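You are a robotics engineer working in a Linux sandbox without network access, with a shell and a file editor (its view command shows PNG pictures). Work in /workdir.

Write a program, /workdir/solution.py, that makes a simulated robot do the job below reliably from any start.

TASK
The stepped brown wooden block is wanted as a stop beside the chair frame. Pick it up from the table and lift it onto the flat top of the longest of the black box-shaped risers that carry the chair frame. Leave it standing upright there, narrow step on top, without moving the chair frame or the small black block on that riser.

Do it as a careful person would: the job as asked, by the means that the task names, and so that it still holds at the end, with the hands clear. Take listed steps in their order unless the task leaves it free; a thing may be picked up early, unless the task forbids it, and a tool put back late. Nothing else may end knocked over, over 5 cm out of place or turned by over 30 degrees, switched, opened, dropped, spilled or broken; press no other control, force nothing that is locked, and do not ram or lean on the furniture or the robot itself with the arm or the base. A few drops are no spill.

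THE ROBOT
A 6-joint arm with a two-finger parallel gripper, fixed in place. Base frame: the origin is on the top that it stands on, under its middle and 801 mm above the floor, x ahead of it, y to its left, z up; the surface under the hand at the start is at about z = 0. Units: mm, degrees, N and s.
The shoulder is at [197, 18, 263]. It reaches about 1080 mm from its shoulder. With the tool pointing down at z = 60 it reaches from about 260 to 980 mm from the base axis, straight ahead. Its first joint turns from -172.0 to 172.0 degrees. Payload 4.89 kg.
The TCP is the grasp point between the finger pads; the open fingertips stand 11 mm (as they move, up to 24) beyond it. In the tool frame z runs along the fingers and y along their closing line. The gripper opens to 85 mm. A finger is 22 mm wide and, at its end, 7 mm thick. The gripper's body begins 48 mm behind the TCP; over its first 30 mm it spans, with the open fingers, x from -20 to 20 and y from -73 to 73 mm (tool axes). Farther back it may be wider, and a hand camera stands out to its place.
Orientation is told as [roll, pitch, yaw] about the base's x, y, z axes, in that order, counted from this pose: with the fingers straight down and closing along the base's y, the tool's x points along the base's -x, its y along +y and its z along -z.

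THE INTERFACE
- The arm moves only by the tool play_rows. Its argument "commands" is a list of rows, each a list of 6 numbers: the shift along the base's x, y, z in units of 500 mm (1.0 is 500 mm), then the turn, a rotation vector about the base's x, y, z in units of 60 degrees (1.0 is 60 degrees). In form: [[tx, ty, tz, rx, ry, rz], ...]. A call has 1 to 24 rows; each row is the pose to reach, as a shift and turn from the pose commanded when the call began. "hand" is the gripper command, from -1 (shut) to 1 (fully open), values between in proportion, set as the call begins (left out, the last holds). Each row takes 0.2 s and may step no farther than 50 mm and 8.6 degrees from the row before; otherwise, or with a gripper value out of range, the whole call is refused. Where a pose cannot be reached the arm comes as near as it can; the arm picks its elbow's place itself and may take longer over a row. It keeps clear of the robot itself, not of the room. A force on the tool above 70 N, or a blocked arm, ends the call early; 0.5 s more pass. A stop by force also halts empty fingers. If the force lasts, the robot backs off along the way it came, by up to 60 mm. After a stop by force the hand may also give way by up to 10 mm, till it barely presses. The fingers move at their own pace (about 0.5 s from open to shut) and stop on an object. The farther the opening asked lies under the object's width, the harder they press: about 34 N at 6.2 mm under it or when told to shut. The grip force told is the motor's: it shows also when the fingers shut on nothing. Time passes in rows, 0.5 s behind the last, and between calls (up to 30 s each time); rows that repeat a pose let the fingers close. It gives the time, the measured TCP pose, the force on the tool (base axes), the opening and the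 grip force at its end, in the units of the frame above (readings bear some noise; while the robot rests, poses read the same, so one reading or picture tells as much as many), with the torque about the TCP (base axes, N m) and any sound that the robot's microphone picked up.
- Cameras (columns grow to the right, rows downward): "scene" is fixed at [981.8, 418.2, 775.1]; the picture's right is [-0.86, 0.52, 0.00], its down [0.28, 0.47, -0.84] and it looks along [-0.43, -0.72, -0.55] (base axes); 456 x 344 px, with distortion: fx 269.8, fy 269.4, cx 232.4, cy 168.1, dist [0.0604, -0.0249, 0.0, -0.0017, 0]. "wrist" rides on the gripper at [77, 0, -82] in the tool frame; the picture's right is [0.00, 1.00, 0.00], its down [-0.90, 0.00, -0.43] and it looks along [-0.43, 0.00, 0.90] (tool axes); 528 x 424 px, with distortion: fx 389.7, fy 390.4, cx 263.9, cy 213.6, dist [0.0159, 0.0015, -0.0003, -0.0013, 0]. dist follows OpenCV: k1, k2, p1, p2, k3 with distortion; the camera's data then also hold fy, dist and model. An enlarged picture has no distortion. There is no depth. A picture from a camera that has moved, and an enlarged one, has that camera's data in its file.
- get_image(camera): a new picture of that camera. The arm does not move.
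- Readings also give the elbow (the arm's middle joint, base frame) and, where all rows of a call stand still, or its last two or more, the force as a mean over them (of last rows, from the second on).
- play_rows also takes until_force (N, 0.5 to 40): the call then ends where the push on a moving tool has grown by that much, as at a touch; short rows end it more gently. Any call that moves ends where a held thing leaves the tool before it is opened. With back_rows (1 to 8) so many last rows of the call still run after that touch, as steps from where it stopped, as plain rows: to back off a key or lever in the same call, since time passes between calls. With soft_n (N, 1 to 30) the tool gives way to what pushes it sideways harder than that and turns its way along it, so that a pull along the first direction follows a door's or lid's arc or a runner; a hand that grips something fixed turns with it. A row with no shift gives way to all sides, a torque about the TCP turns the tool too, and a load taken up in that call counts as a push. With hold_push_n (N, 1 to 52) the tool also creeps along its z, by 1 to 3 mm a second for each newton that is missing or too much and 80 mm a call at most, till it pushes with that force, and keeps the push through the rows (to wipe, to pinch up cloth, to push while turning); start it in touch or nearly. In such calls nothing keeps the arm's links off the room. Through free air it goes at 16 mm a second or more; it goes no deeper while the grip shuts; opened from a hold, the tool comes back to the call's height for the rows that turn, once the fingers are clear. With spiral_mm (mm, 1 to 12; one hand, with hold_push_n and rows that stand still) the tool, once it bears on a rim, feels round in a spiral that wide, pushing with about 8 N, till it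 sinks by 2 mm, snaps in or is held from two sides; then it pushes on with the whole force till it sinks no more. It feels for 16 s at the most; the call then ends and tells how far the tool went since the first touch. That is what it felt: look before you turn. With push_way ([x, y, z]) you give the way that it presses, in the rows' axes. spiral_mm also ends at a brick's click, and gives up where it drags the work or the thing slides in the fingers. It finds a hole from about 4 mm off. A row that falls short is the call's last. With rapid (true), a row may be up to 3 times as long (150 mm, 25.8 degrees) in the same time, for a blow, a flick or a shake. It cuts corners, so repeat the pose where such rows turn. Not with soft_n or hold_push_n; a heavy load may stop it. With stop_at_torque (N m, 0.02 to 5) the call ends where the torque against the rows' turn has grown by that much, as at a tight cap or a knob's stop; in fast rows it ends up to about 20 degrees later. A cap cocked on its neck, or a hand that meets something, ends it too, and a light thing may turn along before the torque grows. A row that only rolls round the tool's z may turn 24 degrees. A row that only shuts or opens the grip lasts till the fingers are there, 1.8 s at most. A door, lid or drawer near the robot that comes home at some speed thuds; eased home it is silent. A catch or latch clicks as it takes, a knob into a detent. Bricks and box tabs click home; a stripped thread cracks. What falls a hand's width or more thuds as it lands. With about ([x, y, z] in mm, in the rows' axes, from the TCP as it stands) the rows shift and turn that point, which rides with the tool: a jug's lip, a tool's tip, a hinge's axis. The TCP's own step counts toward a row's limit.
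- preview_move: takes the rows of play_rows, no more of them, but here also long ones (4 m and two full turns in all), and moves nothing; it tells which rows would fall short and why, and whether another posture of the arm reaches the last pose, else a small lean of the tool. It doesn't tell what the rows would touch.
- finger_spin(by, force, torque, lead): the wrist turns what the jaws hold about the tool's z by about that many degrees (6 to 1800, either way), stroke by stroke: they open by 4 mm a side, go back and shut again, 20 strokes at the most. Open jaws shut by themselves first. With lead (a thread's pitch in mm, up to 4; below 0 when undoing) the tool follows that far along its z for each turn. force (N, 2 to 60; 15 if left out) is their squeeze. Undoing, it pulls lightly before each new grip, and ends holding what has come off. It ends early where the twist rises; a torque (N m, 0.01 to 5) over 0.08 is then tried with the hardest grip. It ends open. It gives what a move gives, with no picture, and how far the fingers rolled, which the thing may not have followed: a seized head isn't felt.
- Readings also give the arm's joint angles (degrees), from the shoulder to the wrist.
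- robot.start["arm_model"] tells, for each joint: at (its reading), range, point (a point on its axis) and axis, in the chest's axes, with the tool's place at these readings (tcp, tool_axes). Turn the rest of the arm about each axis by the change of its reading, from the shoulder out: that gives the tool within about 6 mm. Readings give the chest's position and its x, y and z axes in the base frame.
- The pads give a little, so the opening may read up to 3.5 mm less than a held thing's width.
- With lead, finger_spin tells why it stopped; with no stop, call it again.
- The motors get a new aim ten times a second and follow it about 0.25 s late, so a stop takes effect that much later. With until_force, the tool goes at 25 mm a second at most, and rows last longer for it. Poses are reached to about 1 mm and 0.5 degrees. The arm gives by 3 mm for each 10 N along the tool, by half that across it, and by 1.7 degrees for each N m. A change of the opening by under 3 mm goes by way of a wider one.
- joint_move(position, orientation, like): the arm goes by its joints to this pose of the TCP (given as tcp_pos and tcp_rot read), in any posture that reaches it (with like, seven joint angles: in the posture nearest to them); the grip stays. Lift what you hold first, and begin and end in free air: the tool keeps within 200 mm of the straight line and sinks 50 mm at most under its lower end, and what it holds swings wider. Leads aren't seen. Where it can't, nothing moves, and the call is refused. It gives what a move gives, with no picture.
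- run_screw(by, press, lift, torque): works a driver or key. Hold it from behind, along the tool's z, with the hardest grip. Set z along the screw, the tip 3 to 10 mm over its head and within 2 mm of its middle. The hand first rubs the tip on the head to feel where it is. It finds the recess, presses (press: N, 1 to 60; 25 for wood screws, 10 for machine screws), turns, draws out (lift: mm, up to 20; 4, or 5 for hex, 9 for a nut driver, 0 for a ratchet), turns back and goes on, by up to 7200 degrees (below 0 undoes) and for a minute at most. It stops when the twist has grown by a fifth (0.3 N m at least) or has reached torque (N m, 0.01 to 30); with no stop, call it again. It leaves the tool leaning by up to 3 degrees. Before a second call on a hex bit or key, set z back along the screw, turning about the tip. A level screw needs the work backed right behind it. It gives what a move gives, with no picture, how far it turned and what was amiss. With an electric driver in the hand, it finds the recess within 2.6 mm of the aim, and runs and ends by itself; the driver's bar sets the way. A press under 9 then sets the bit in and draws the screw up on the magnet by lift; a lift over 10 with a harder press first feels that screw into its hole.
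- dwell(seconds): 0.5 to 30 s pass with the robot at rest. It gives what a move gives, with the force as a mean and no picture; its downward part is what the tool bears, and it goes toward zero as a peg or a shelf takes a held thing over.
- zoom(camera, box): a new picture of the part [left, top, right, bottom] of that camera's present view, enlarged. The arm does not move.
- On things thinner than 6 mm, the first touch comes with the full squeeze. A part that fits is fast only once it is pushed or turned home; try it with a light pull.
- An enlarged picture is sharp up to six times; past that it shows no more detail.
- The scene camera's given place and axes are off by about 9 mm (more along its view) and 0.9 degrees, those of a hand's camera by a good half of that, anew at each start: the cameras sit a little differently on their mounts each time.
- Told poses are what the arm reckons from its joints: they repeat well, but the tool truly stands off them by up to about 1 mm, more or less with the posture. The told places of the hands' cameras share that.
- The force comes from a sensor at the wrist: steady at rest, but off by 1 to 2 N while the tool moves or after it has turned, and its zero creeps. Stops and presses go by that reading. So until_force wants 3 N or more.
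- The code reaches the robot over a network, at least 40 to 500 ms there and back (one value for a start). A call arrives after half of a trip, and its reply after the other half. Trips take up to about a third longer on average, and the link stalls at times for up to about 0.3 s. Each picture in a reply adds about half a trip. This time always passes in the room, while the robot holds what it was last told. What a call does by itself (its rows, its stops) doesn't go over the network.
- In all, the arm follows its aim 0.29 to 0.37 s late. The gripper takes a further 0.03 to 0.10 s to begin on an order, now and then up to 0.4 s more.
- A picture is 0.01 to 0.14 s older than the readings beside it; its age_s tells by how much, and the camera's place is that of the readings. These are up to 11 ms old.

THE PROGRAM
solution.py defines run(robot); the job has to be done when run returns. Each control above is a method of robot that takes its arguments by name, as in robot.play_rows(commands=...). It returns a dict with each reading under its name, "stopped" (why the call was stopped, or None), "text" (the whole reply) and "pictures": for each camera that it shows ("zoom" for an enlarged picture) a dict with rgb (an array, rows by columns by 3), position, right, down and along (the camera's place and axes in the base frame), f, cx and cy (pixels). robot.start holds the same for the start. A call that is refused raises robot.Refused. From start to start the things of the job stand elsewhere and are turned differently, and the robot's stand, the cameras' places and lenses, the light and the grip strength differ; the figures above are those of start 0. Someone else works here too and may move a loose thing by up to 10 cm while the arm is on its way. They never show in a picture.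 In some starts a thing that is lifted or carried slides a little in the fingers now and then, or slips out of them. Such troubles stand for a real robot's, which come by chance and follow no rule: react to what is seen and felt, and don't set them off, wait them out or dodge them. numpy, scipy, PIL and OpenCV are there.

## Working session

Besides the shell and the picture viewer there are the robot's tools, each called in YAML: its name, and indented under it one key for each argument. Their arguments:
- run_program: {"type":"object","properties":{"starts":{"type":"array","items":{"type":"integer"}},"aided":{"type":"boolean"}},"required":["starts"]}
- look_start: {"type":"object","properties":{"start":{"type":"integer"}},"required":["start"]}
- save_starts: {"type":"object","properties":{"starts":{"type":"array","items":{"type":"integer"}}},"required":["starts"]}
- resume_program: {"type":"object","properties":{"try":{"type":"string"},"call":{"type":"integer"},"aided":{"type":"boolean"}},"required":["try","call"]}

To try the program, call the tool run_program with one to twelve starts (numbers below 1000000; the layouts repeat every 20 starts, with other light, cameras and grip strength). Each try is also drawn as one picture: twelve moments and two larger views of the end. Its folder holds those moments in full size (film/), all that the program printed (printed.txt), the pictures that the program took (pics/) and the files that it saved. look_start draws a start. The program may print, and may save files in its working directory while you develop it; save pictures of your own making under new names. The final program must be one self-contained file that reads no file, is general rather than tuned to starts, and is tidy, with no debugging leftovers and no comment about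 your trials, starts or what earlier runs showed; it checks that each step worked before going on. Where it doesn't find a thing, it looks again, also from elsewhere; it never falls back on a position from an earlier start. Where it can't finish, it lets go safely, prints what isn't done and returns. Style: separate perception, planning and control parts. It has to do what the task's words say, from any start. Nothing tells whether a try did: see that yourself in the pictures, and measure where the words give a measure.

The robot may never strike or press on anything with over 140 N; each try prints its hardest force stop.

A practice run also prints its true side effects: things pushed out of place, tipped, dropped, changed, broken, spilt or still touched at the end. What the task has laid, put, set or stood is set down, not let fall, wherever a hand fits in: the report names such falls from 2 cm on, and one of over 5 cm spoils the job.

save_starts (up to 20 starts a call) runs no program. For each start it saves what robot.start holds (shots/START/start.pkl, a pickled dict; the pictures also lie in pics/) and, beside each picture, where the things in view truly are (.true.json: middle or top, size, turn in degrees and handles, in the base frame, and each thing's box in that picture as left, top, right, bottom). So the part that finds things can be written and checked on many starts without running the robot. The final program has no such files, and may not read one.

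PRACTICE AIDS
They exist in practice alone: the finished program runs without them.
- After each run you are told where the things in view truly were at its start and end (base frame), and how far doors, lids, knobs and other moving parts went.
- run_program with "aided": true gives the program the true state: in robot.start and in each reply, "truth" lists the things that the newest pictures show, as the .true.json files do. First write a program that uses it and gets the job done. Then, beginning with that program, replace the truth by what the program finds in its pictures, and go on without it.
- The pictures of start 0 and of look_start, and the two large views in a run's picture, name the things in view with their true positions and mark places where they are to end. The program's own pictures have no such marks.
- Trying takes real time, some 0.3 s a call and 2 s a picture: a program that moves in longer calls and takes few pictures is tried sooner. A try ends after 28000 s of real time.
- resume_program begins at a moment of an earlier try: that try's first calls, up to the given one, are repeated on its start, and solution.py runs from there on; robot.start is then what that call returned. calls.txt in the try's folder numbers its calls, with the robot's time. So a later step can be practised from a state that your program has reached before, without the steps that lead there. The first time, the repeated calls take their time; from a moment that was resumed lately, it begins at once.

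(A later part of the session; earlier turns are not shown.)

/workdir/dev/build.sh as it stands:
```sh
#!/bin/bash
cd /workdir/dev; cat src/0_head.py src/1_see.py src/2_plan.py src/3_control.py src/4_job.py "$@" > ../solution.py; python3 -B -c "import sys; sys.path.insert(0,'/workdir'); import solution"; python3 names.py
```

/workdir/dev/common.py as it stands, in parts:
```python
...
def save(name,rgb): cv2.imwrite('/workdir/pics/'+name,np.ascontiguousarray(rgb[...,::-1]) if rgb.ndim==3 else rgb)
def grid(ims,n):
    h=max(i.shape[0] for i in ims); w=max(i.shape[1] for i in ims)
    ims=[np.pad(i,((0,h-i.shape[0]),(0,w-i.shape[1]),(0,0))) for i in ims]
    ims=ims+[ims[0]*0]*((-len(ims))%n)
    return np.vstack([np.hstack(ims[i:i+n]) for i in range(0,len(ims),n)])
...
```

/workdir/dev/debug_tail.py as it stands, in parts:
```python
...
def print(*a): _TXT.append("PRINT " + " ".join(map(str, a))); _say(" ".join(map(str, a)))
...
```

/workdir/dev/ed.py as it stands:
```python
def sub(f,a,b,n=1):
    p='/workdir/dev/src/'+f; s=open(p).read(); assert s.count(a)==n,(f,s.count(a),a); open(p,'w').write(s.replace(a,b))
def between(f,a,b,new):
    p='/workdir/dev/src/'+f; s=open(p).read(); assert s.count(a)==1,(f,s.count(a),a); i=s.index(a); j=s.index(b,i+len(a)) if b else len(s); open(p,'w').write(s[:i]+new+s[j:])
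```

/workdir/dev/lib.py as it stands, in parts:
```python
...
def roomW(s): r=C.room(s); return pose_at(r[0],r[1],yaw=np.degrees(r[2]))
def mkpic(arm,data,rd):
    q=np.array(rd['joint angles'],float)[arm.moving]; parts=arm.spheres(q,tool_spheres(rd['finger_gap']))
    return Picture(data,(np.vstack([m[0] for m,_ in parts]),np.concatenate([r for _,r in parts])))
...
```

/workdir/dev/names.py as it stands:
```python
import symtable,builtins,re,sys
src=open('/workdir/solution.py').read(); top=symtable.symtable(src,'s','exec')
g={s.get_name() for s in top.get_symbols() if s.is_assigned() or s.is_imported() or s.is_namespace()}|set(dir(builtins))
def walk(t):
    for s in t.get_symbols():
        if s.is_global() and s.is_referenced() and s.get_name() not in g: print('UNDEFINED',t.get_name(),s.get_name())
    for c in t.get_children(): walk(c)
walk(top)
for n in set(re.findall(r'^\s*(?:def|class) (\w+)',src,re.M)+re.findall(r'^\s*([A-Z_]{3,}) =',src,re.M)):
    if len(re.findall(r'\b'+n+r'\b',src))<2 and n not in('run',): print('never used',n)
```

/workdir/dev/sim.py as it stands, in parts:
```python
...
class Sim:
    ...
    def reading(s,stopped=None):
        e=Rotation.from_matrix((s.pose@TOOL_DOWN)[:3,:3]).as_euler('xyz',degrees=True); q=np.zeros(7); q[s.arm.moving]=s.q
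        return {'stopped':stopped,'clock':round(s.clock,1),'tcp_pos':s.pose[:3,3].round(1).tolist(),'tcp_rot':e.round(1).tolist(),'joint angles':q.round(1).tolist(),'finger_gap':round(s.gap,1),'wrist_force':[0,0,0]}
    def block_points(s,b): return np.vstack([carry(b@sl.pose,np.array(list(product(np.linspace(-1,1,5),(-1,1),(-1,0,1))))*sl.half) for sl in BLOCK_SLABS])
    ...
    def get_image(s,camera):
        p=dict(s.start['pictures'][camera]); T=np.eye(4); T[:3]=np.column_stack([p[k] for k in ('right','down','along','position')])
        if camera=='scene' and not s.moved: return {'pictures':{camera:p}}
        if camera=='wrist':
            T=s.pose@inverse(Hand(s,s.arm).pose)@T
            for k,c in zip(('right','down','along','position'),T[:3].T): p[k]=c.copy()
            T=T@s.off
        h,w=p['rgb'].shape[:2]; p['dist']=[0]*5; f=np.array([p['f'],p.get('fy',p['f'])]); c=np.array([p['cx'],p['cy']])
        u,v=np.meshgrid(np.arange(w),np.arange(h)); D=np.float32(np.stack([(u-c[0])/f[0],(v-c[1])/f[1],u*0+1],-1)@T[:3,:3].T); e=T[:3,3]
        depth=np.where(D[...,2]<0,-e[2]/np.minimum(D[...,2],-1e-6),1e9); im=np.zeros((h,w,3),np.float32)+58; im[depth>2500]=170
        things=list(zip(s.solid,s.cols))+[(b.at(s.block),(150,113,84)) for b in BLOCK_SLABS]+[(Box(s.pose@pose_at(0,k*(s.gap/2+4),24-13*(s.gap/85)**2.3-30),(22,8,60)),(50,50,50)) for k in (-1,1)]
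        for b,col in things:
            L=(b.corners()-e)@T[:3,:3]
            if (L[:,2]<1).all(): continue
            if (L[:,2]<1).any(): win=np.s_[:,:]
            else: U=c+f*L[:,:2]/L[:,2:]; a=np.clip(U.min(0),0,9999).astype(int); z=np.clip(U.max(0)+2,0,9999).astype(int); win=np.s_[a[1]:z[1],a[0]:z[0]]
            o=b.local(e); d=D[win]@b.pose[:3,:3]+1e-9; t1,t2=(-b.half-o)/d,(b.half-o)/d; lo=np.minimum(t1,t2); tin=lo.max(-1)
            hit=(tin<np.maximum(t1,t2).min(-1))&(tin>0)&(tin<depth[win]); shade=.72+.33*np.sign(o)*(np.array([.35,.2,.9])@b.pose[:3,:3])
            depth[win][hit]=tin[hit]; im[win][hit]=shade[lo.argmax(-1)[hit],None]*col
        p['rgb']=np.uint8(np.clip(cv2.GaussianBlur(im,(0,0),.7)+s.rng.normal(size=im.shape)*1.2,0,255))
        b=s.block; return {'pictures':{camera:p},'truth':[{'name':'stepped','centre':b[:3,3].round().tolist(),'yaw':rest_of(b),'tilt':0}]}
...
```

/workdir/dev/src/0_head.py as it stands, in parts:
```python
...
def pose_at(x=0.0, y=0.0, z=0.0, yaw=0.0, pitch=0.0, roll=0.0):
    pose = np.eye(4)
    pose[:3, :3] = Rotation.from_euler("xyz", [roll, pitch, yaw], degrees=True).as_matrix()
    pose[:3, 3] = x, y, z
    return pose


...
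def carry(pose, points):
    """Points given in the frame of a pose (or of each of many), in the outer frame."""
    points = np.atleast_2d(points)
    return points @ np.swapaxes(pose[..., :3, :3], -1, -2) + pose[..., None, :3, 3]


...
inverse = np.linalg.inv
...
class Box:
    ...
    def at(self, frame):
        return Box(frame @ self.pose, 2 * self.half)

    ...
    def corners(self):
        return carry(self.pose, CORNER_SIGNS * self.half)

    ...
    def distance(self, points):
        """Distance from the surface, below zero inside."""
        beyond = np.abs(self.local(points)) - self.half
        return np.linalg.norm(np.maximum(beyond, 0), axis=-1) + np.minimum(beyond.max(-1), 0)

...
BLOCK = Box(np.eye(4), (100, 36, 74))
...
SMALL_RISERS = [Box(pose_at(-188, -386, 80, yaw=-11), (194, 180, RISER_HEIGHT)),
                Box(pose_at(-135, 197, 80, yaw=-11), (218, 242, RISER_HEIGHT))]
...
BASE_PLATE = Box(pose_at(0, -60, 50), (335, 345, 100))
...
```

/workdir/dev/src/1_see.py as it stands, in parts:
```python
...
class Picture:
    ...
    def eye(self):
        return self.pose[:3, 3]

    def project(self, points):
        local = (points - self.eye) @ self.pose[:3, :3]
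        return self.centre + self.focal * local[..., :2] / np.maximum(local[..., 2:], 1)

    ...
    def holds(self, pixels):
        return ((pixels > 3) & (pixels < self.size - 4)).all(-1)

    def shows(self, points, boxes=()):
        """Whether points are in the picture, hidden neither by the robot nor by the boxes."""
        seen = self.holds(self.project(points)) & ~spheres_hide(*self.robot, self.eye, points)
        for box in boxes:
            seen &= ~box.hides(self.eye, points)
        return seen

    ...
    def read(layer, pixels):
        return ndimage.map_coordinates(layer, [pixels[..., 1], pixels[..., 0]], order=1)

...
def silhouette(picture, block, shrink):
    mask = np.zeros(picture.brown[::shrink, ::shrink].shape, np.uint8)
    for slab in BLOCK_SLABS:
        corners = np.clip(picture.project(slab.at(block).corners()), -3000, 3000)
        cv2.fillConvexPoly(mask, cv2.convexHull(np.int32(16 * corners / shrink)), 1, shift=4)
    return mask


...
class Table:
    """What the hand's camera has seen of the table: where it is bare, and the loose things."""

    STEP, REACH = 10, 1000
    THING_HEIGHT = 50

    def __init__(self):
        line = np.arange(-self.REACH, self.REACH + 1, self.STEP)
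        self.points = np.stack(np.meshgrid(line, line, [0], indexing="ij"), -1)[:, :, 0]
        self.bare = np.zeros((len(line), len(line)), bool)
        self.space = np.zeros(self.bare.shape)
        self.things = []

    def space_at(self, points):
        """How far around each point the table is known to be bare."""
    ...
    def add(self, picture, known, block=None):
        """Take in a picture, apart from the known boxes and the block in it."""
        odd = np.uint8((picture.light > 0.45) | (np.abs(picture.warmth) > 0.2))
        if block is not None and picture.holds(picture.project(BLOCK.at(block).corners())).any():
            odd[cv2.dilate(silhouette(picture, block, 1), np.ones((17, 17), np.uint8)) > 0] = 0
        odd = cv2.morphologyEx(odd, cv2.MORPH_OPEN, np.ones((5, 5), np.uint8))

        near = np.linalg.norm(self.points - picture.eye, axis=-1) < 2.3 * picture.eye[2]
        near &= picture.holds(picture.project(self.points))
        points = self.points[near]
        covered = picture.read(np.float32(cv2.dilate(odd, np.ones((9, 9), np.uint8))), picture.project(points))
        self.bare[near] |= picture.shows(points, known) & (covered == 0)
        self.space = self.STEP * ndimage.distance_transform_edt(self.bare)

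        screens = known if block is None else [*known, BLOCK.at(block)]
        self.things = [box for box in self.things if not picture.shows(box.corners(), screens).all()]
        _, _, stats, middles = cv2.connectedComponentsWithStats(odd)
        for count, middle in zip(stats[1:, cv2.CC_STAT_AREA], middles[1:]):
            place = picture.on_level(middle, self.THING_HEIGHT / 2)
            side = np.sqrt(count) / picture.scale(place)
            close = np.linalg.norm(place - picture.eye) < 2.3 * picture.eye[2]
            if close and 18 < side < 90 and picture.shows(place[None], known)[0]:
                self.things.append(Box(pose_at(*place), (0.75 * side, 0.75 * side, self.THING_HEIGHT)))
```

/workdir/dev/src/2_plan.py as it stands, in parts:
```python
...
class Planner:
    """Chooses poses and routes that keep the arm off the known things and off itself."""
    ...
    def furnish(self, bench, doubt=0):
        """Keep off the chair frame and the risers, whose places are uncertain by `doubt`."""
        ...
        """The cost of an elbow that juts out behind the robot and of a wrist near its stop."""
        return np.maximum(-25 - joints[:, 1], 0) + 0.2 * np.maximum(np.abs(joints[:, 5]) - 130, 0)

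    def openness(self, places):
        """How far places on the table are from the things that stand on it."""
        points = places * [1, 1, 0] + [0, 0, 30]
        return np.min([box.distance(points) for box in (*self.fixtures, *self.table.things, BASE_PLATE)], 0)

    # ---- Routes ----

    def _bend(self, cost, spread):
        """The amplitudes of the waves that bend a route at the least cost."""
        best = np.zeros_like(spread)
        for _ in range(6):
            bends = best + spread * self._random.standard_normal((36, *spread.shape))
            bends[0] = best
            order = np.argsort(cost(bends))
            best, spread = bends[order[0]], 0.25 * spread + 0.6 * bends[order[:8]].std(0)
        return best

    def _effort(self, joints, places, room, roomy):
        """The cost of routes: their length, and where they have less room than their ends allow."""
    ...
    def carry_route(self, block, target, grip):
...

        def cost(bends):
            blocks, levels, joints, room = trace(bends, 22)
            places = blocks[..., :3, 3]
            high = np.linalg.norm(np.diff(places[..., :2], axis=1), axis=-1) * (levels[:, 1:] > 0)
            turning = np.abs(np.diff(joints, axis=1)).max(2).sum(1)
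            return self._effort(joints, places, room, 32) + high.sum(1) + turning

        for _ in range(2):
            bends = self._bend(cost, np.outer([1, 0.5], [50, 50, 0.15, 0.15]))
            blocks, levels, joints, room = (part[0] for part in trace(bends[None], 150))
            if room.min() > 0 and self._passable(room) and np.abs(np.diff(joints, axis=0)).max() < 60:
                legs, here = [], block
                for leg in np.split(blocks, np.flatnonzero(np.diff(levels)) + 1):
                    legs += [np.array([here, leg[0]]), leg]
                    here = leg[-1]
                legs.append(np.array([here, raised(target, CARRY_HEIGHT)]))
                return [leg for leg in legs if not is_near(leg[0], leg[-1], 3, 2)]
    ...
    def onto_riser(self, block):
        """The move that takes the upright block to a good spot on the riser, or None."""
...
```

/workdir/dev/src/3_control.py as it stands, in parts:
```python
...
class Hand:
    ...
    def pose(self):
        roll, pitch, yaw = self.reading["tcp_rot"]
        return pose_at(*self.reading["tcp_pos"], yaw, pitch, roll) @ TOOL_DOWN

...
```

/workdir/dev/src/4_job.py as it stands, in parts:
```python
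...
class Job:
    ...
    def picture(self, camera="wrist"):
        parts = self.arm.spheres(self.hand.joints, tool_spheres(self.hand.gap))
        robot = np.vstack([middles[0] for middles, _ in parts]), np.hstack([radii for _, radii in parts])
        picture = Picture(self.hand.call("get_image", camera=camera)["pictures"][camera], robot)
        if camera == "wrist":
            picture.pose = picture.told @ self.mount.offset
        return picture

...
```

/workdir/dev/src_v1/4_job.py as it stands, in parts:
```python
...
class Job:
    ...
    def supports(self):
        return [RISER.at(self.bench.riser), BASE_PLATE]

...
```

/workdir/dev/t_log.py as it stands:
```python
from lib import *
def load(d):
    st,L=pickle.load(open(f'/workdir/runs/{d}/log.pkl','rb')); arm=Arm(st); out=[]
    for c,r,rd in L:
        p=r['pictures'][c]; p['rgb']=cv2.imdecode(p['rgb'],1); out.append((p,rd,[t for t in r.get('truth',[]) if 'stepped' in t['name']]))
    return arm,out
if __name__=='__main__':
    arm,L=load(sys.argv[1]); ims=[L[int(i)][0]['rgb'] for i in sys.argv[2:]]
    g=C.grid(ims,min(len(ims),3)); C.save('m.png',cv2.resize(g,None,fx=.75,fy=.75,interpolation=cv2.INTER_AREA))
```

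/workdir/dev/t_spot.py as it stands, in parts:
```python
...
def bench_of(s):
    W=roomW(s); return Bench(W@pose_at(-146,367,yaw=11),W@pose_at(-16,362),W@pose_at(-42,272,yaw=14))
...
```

```bash
cd /workdir/dev; sed -i "s/if s.is_global() and/if t.get_name()!='top' and s.is_global() and/" names.py; grep -B7 -A2 "not seen" /tmp/sim_2.txt | cut -c1-180; grep -v seeming /tmp/sim_5.txt | grep -B6 -A12 -m1 "no place" | cut -c1-200
```

```text
find_held_block 0.3s <0.50 [199.0, 166.7, 61.5] x[-1.0, 0.03, 0.0] up[0.0, -0.01, 1.0]>
#26 t=48.2 rows=7 {} pos=[208.1, 167.6, 237.3] q=[5, -14, 0, 133, 79, 86, 6] gap=36.6 F=[0, 0, 0]  
#27 picture 11 wrist TRUE [196.0, 168.0, 222.0] yaw upright tilt 0
find_held_block 0.2s <0.46 [196.8, 168.4, 222.0] x[-1.0, 0.03, 0.0] up[0.0, 0.0, 1.0]>
#28 t=50.8 rows=8 {} pos=[62.3, 314.7, 237.3] q=[41, -13, 0, 134, 88, 65, 34] gap=36.6 F=[0, 0, 0]  
#29 picture 12 wrist TRUE [50.0, 315.0, 222.0] yaw upright tilt 0
find_held_block 0.3s <0.43 [51.2, 314.9, 222.3] x[-1.0, -0.0, 0.01] up[0.01, 0.01, 1.0]>
PRINT Setback: the block is not seen in its grip.
#30 t=52.4 rows=3 {'hand': -1.0} pos=[62.3, 314.7, 237.3] q=[41, -13, 0, 134, 88, 65, 34] gap=36.6 F=[0, 0, 0]  
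#31 t=56.6 rows=16 {'until_force': 4} pos=[62.3, 314.7, 212.0] q=[41, -10, 0, 136, 94, 65, 34] gap=36.6 F=[0, 0, 0] force 
agree 0.3s False
#46 t=71.4 rows=4 {} pos=[191.7, 352.3, 352.5] q=[39, -2, 0, 105, 70, 77, -160] gap=85.0 F=[0, 0, 0]  
#47 picture 19 wrist TRUE [50.0, 314.0, 197.0] yaw upright tilt 0
find_block 0.7s [<0.61 [50.3, 314.5, 197.0] x[1.0, -0.01, 0.0] up[0.0, 0.0, 1.0]>, <0.28 [50.6, 314.6, 197.0] x[-1.0, 0.01, 0.0] up[0.0, 0.0, 1.0]>, <0.23 [70.7, 318.8, 210.0] x[-0.0, 0.0, 1.0] up[1.0
agree 0.3s False
#48 picture 20 scene TRUE [50.0, 314.0, 197.0] yaw upright tilt 0
PRINT Setback: there is no place to look from.
#49 t=74.8 rows=12 {} pos=[383.5, 656.1, 235.6] q=[50, 36, 0, 74, 108, 81, -100] gap=85.0 F=[0, 0, 0]  
#50 picture 21 wrist TRUE [50.0, 314.0, 197.0] yaw upright tilt 0
find_block 0.7s [<0.02 [238.2, 654.6, 50.0] x[-0.0, -0.0, 1.0] up[1.0, 0.0, 0.0]>, <0.02 [235.1, 655.8, 50.0] x[0.0, 0.0, -1.0] up[-1.0, 0.0, 0.0]>, <0.01 [236.2, 655.3, 50.0] x[0.0, 0.0, 1.0] up[1.0,
PRINT Setback: there is no place to look from.
#51 t=78.4 rows=13 {} pos=[171.7, 335.9, 335.0] q=[43, -13, 0, 116, 85, 81, -154] gap=85.0 F=[0, 0, 0]  
#52 picture 22 wrist TRUE [50.0, 314.0, 197.0] yaw upright tilt 0
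find_block 0.7s [<0.61 [50.2, 314.8, 197.0] x[1.0, -0.01, 0.0] up[0.0, 0.0, 1.0]>, <0.30 [50.6, 315.0, 197.0] x[-1.0, 0.01, 0.0] up[0.0, 0.0, 1.0]>, <0.20 [62.7, 317.1, 210.0] x[-0.0, 0.0, -1.0] up[-1
#53 t=80.2 rows=4 {} pos=[191.3, 352.6, 352.5] q=[39, -2, 0, 104, 70, 76, -160] gap=85.0 F=[0, 0, 0]  
#54 picture 23 wrist TRUE [50.0, 314.0, 197.0] yaw upright tilt 0
find_block 0.9s [<0.61 [50.3, 314.5, 197.0] x[1.0, -0.01, 0.0] up[0.0, 0.0, 1.0]>, <0.28 [50.6, 314.6, 197.0] x[-1.0, 0.01, 0.0] up[0.0, 0.0, 1.0]>, <0.23 [70.5, 318.7, 210.0] x[-0.0, 0.0, 1.0] up[1.0
learn 0.1s [50.5, 314.4, 197.0] x[1.0, -0.0, 0.0] up[0.0, 0.0, 1.0]
things Box[504.0, -149.0, 25.0]/37 Box[502.0, -141.0, 25.0]/27
```

```bash
cd /workdir/dev; python3 - <<'E'
from ed import *
between('2_plan.py','''            high = np.linalg.norm(np.diff(places''','''        for _ in range(2):''','''            turning = np.abs(np.diff(joints, axis=1)).max(2)
            # High over the table, go straight and keep to where a fallen block could be got at.
            high = (levels > 0) * (1 + 2 * (levels > Table.THING_HEIGHT))
            hemmed_in = np.maximum(190 - self.openness(places, beside=self.supports[0]), 0) / 50
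            going = np.linalg.norm(np.diff(places[..., :2], axis=1), axis=-1)
            risk = high[:, 1:] * (going * (1 + hemmed_in[:, 1:]) + 0.5 * turning)
            return self._effort(joints, places, room, 32) + (risk + turning).sum(1)

''')
between('2_plan.py','''    def openness(self''','''    # ---- Routes''','''    def openness(self, places, riser=True):
        """How far places are from the things that stand on the table."""
        boxes = [box.at(self.bench.chair) for box in SMALL_RISERS] + self.table.things
        boxes += self.supports if riser else [BASE_PLATE]
        return np.min([box.distance(places * [1, 1, 0] + [0, 0, 30]) for box in boxes], 0)

''')
sub('2_plan.py','beside=self.supports[0]','riser=False')
sub('2_plan.py','np.outer([1, 0.5], [50, 50, 0.15, 0.15])','np.outer([1, 0.6], [70, 70, 0.15, 0.15])')
sub('2_plan.py','''        for _ in range(6):
            bends = best''','''        for _ in range(8):
            bends = best''')
between('1_see.py','''        odd = np.uint8((picture.light > 0.45)''','''        self.space = self.STEP''','''        seen = np.linalg.norm(self.points - picture.eye, axis=-1) < self.SIGHT * picture.eye[2]
        seen[seen] = picture.shows(self.points[seen], known)
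        if seen.sum() < 50:
            return
        pixels = picture.project(self.points[seen])
        light = np.clip(np.percentile(picture.read(picture.light, pixels), 40), 0, 1)
        odd = np.uint8((picture.light > light + 0.45) | (np.abs(picture.warmth) > 0.2))
        if block is not None and picture.holds(picture.project(BLOCK.at(block).corners())).any():
            odd[cv2.dilate(silhouette(picture, block, 1), np.ones((17, 17), np.uint8)) > 0] = 0
        odd = cv2.morphologyEx(odd, cv2.MORPH_OPEN, np.ones((5, 5), np.uint8))
        self.bare[seen] |= picture.read(np.float32(cv2.dilate(odd, np.ones((9, 9), np.uint8))), pixels) == 0
''')
sub('1_see.py','''    THING_HEIGHT = 50
''','''    THING_HEIGHT = 50
    SIGHT = 2.3   # how far a picture is trusted, in heights of its camera
''')
sub('1_see.py','< 2.3 * picture.eye[2]','< self.SIGHT * picture.eye[2]')
s=open('sim.py').read()
s=s.replace("im[win][hit]=shade[lo.argmax(-1)[hit],None]*col","im[win][hit]=shade[lo.argmax(-1)[hit],None]*col*(1-.3*(col[0]==150)*(np.sort(b.half-np.abs(o+d[hit]*tin[hit,None]),1)[:,1:2]<.7))")
open('sim.py','w').write(s)
E
cat > t_table.py <<'E'
from t_log import *
from t_spot import bench_of
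ims=[]
for d in sys.argv[1:]:
    s=int(d.split('start')[1]); arm,L=load(d); T=Table(); pl=Planner(arm,T); pl.furnish(bench_of(s)); out=[]
    W=[x for x in L if x[0]['rgb'].shape[0]>400 and x[1]['finger_gap']>80]
    for k,(p,rd,tr) in enumerate(W[:4]+W[-2:]):
        pic=mkpic(arm,p,rd); t=tr[0]; T.add(pic,pl.fixtures+pl.supports,pose_at(*t['centre'],yaw=t['yaw']) if k>1 else None)
        if k in (3,5): print(d,k,[(carry(inverse(roomW(s)),b.pose[:3,3])[0,:2].round().tolist(),round(2*b.half[0])) for b in T.things])
        if k==3:
            im=np.repeat(np.uint8(T.bare*120)[...,None],3,2); blk=pose_at(*t['centre'],yaw=t['yaw'])
            for b in pl.supports+T.things: im[b.distance(T.points+[0,0,10])<5]=(200,60,60)
            m=pl.onto_riser(blk)
            for l in m.legs:
                for P in l[:,:3,3]: im[int(round((P[0]+1000)/10)),int(round((P[1]+1000)/10))]=(0,255,0) if P[2]<70 else (255,255,0) if P[2]<130 else (255,255,255)
            ims.append(cv2.resize(im[70:190,20:170],None,fx=2.5,fy=2.5,interpolation=0))
C.save('m.png',C.grid(ims,3))
E
python3 t_table.py 014_start{2,3,5,6,7,9}
```

```text
014_start2 3 [([-19.0, -423.0], 38), ([-30.0, 999.0], 14), ([770.0, -236.0], 25), ([777.0, -282.0], 14), ([501.0, -143.0], 25)]
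014_start2 5 [([-19.0, -423.0], 38), ([-30.0, 999.0], 14), ([770.0, -236.0], 25), ([777.0, -282.0], 14), ([501.0, -143.0], 25)]
014_start3 3 [([452.0, -453.0], 35)]
014_start3 5 [([452.0, -453.0], 35), ([558.0, 559.0], 58), ([60.0, 655.0], 29)]
014_start5 3 [([-55.0, 1039.0], 14), ([512.0, -142.0], 32)]
014_start5 5 [([-55.0, 1039.0], 14), ([512.0, -142.0], 32)]
014_start6 3 [([65.0, 558.0], 61), ([-40.0, -417.0], 36), ([307.0, -402.0], 25), ([514.0, -146.0], 33)]
014_start6 5 [([65.0, 558.0], 61), ([-40.0, -417.0], 36), ([307.0, -402.0], 25), ([514.0, -146.0], 33)]
014_start7 3 [([771.0, 429.0], 19), ([559.0, 592.0], 35), ([-59.0, -392.0], 46)]
014_start7 5 [([771.0, 429.0], 19), ([559.0, 592.0], 35), ([-59.0, -392.0], 46), ([546.0, 587.0], 32), ([516.0, 843.0], 20), ([181.0, 523.0], 15), ([59.0, 660.0], 34)]
014_start9 3 [([765.0, 587.0], 44), ([939.0, 564.0], 17), ([777.0, 708.0], 18), ([901.0, 619.0], 23), ([491.0, -158.0], 21), ([194.0, -407.0], 49), ([-46.0, -395.0], 24)]
014_start9 5 [([765.0, 587.0], 44), ([939.0, 564.0], 17), ([777.0, 708.0], 18), ([901.0, 619.0], 23), ([491.0, -158.0], 21), ([194.0, -407.0], 49), ([-46.0, -395.0], 24)]
```

View /workdir/pics/m.png

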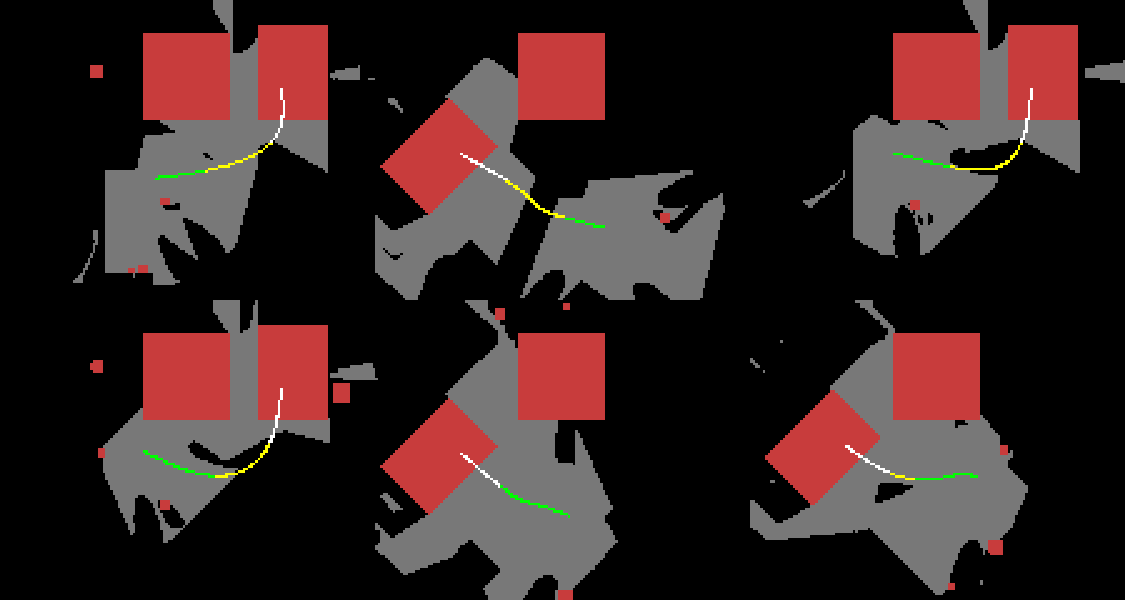

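```bash
cd /workdir/dev; ls; wc -l src/*; cat src/0_head.py; cat build.sh
```

```text
aided_job.py
build.sh
cams.pkl
chair.txt
common.py
debug_tail.py
ed.py
fake.py
lib.py
log.pkl
mini.py
names.py
probe_tail.py
sim.py
src
src_v1
t_all.py
t_chair.py
t_chair2.py
t_col.py
t_log.py
t_mast.py
t_mast2.py
t_mast3.py
t_mast4.py
t_place.py
t_riser.py
t_shape.py
t_shape2.py
t_spot.py
t_table.py
t_turn.py
tr.py
tri.py
tri2.py
  202 src/0_head.py
  472 src/1_see.py
  505 src/2_plan.py
   78 src/3_control.py
  304 src/4_job.py
 1561 total
"""Stand the stepped wooden block on the long riser, beside the chair frame.

The file has five parts: shapes, perception, planning, control and the job itself.
Lengths are in mm and angles in degrees. A pose is a 4 x 4 matrix in the base frame.
Only the shapes of things are known beforehand; where they are is read from pictures.
"""
from collections import namedtuple
from itertools import product

import cv2
import numpy as np
from scipy import ndimage
from scipy.optimize import least_squares
from scipy.spatial.transform import Rotation


class Setback(Exception):
    """A step did not work, but the job may be taken up again."""


class GiveUp(Exception):
    """The job cannot be finished."""


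# ======================================================================================
# Shapes
# ======================================================================================

def pose_at(x=0.0, y=0.0, z=0.0, yaw=0.0, pitch=0.0, roll=0.0):
    pose = np.eye(4)
    pose[:3, :3] = Rotation.from_euler("xyz", [roll, pitch, yaw], degrees=True).as_matrix()
    pose[:3, 3] = x, y, z
    return pose


def level_poses(places):
    """The poses for an array of (x, y, yaw)."""
    places = np.asarray(places, float)
    poses = np.tile(np.eye(4), (len(places), 1, 1))
    poses[:, :3, :3] = Rotation.from_euler("z", places[:, 2:], degrees=True).as_matrix()
    poses[:, :2, 3] = places[:, :2]
    return poses


def carry(pose, points):
    """Points given in the frame of a pose (or of each of many), in the outer frame."""
    points = np.atleast_2d(points)
    return points @ np.swapaxes(pose[..., :3, :3], -1, -2) + pose[..., None, :3, 3]


def difference(start, end):
    """The shift and the rotation vector that lead from one pose to another."""
    turn = Rotation.from_matrix(end[:3, :3] @ start[:3, :3].T).as_rotvec(degrees=True)
    return end[:3, 3] - start[:3, 3], turn


def is_near(one, other, distance, angle):
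    shift, turn = difference(one, other)
    return np.linalg.norm(shift) <= distance and np.linalg.norm(turn) <= angle


def blend(start, end, share):
    """The pose that lies so far along the straight way from one pose to another."""
    shift, turn = difference(start, end)
    pose = pose_at(*start[:3, 3] + share * shift)
    pose[:3, :3] = Rotation.from_rotvec(share * turn, degrees=True).as_matrix() @ start[:3, :3]
    return pose


def raised(pose, height):
    return pose_at(z=height) @ pose


def yaw_of(pose):
    return np.degrees(np.arctan2(pose[1, 0], pose[0, 0]))


def lean(pose):
    """The angle between a pose's z axis and the vertical."""
    return np.degrees(np.arccos(np.clip(pose[2, 2], -1, 1)))


def wrap(angle):
    return (angle + 180) % 360 - 180


inverse = np.linalg.inv
CORNER_SIGNS = np.array(list(product((-1, 1), repeat=3)), float)


class Box:
    """A box, given by the pose of its middle and its size."""

    def __init__(self, pose, size):
        self.pose = pose
        self.half = np.asarray(size, float) / 2

    @classmethod
    def bar(cls, start, end, width, depth, across):
        """A bar from start to end whose width lies along the direction `across`."""
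        start, end = np.asarray(start, float), np.asarray(end, float)
        length = np.linalg.norm(end - start)
        x = (end - start) / length
        z = np.cross(x, across)
        z /= np.linalg.norm(z)
        pose = np.eye(4)
        pose[:3] = np.column_stack([x, np.cross(z, x), z, (start + end) / 2])
        return cls(pose, (length, width, depth))

    def at(self, frame):
        return Box(frame @ self.pose, 2 * self.half)

    @property
    def top(self):
        return self.corners()[:, 2].max()

    def corners(self):
        return carry(self.pose, CORNER_SIGNS * self.half)

    def spine(self, count):
        """Points spread along the box's x axis."""
        return carry(self.pose, np.outer(np.linspace(-0.85, 0.85, count), [self.half[0], 0, 0]))

    def local(self, points):
        return (points - self.pose[:3, 3]) @ self.pose[:3, :3]

    def distance(self, points):
        """Distance from the surface, below zero inside."""
        beyond = np.abs(self.local(points)) - self.half
        return np.linalg.norm(np.maximum(beyond, 0), axis=-1) + np.minimum(beyond.max(-1), 0)

    def hides(self, eye, points):
        """Whether the box lies between the eye and each point."""
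        origin = self.local(eye)
        way = self.local(points) - origin + 1e-9
        inner = self.half - 0.5
        a, b = (-inner - origin) / way, (inner - origin) / way
        enters, leaves = np.minimum(a, b).max(-1), np.maximum(a, b).min(-1)
        return (enters < leaves) & (enters < 1) & (leaves > 0)


def spheres_hide(middles, radii, eye, points):
    """Whether any of the spheres lies between the eye and each point."""
    ways = points - eye
    share = np.clip(ways @ (middles - eye).T / (ways ** 2).sum(1, keepdims=True), 0, 1)
    return (np.linalg.norm(eye + share[..., None] * ways[:, None] - middles, axis=-1) < radii).any(1)


# The stepped block: a tall and a low slab side by side, about the middle of their bounds.
BLOCK = Box(np.eye(4), (100, 36, 74))
BLOCK_SLABS = [Box(pose_at(y=9), (100, 18, 74)), Box(pose_at(y=-9, z=-6.5), (100, 18, 61))]
# The ways that it can rest on a level surface.
RESTS = {
    "upright": pose_at(z=37),
    "on its back": pose_at(z=18, roll=-90),
    "on its front": pose_at(z=18, roll=90),
    "on one end": pose_at(z=50, pitch=90),
    "on the other end": pose_at(z=50, pitch=-90),
}


def rest_of(block):
    return max(RESTS, key=lambda name: RESTS[name][2, :3] @ block[2, :3])


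def underside(blocks):
    """The height of the block's lowest corner."""
    return blocks[..., 2, 3] - np.abs(blocks[..., 2, :3]) @ BLOCK.half


# The long riser and the small black block, each about the middle of its footprint.
RISER_HEIGHT = 160
RISER = Box(pose_at(z=RISER_HEIGHT / 2), (376, 270, RISER_HEIGHT))
BLACK_BLOCK = Box(pose_at(z=RISER_HEIGHT + 18), (54, 36, 36))

# The chair frame on its side: x runs from its back to its front, y toward its feet.
SEAT_CORNERS = [(-138, 45, 173), (241, 47, 177), (205, 49, 558), (-156, 46, 483)]
SEAT_FACE = 35   # the y of the side that the block is to stand by
SEAT_RAILS = [Box.bar(a, b, 47, 20, (0, 1, 0))
              for a, b in zip(SEAT_CORNERS, SEAT_CORNERS[1:] + SEAT_CORNERS[:1])]
CHAIR_POSTS = [Box.bar(a, b, 28, 29, (0, 0, 1)) for a, b in [
    ((208, 40, 557), (208, 472, 557)), ((239, 40, 175), (241, 472, 175)),
    ((-160, 110, 486), (-214, 468, 472)), ((-132, 110, 180), (-186, 463, 174)),
    ((-164, -20, 480), (-238, -466, 466)), ((-136, -20, 180), (-203, -463, 173))]]
CHAIR_HULL = [Box(pose_at(12, 243, 366), (494, 462, 412)),
              Box(pose_at(-196, -230, 328, yaw=-8), (90, 490, 336))]
# About where the risers must stand to carry the chair frame, in the chair's own frame.
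RISER_UNDER_CHAIR = pose_at(127, -30, yaw=-11)
SMALL_RISERS = [Box(pose_at(-188, -386, 80, yaw=-11), (194, 180, RISER_HEIGHT)),
                Box(pose_at(-135, 197, 80, yaw=-11), (218, 242, RISER_HEIGHT))]

# The robot: its tool, the camera on it, and the fixed parts of its stand.
TOOL_DOWN = np.diag([-1.0, 1.0, -1.0, 1.0])
CAMERA_ON_TOOL = np.array([77.0, 0.0, -82.0])
CAMERA_SLANT = 25.4
FULL_OPENING = 85.0
SHUT_TIPS = 24.0   # how far the shut fingertips stand beyond the tool's grasp point
BASE_PLATE = Box(pose_at(0, -60, 50), (335, 345, 100))
MAST_PLACE, MAST_RADIUS = np.array([-80.0, -183.0]), 50.0   # with the margin that the robot keeps
MAST_HEAD = Box(pose_at(-80, -220, 880), (150, 150, 130))


#!/bin/bash
cd /workdir/dev; cat src/0_head.py src/1_see.py src/2_plan.py src/3_control.py src/4_job.py "$@" > ../solution.py; python3 -B -c "import sys; sys.path.insert(0,'/workdir'); import solution"; python3 names.py
```

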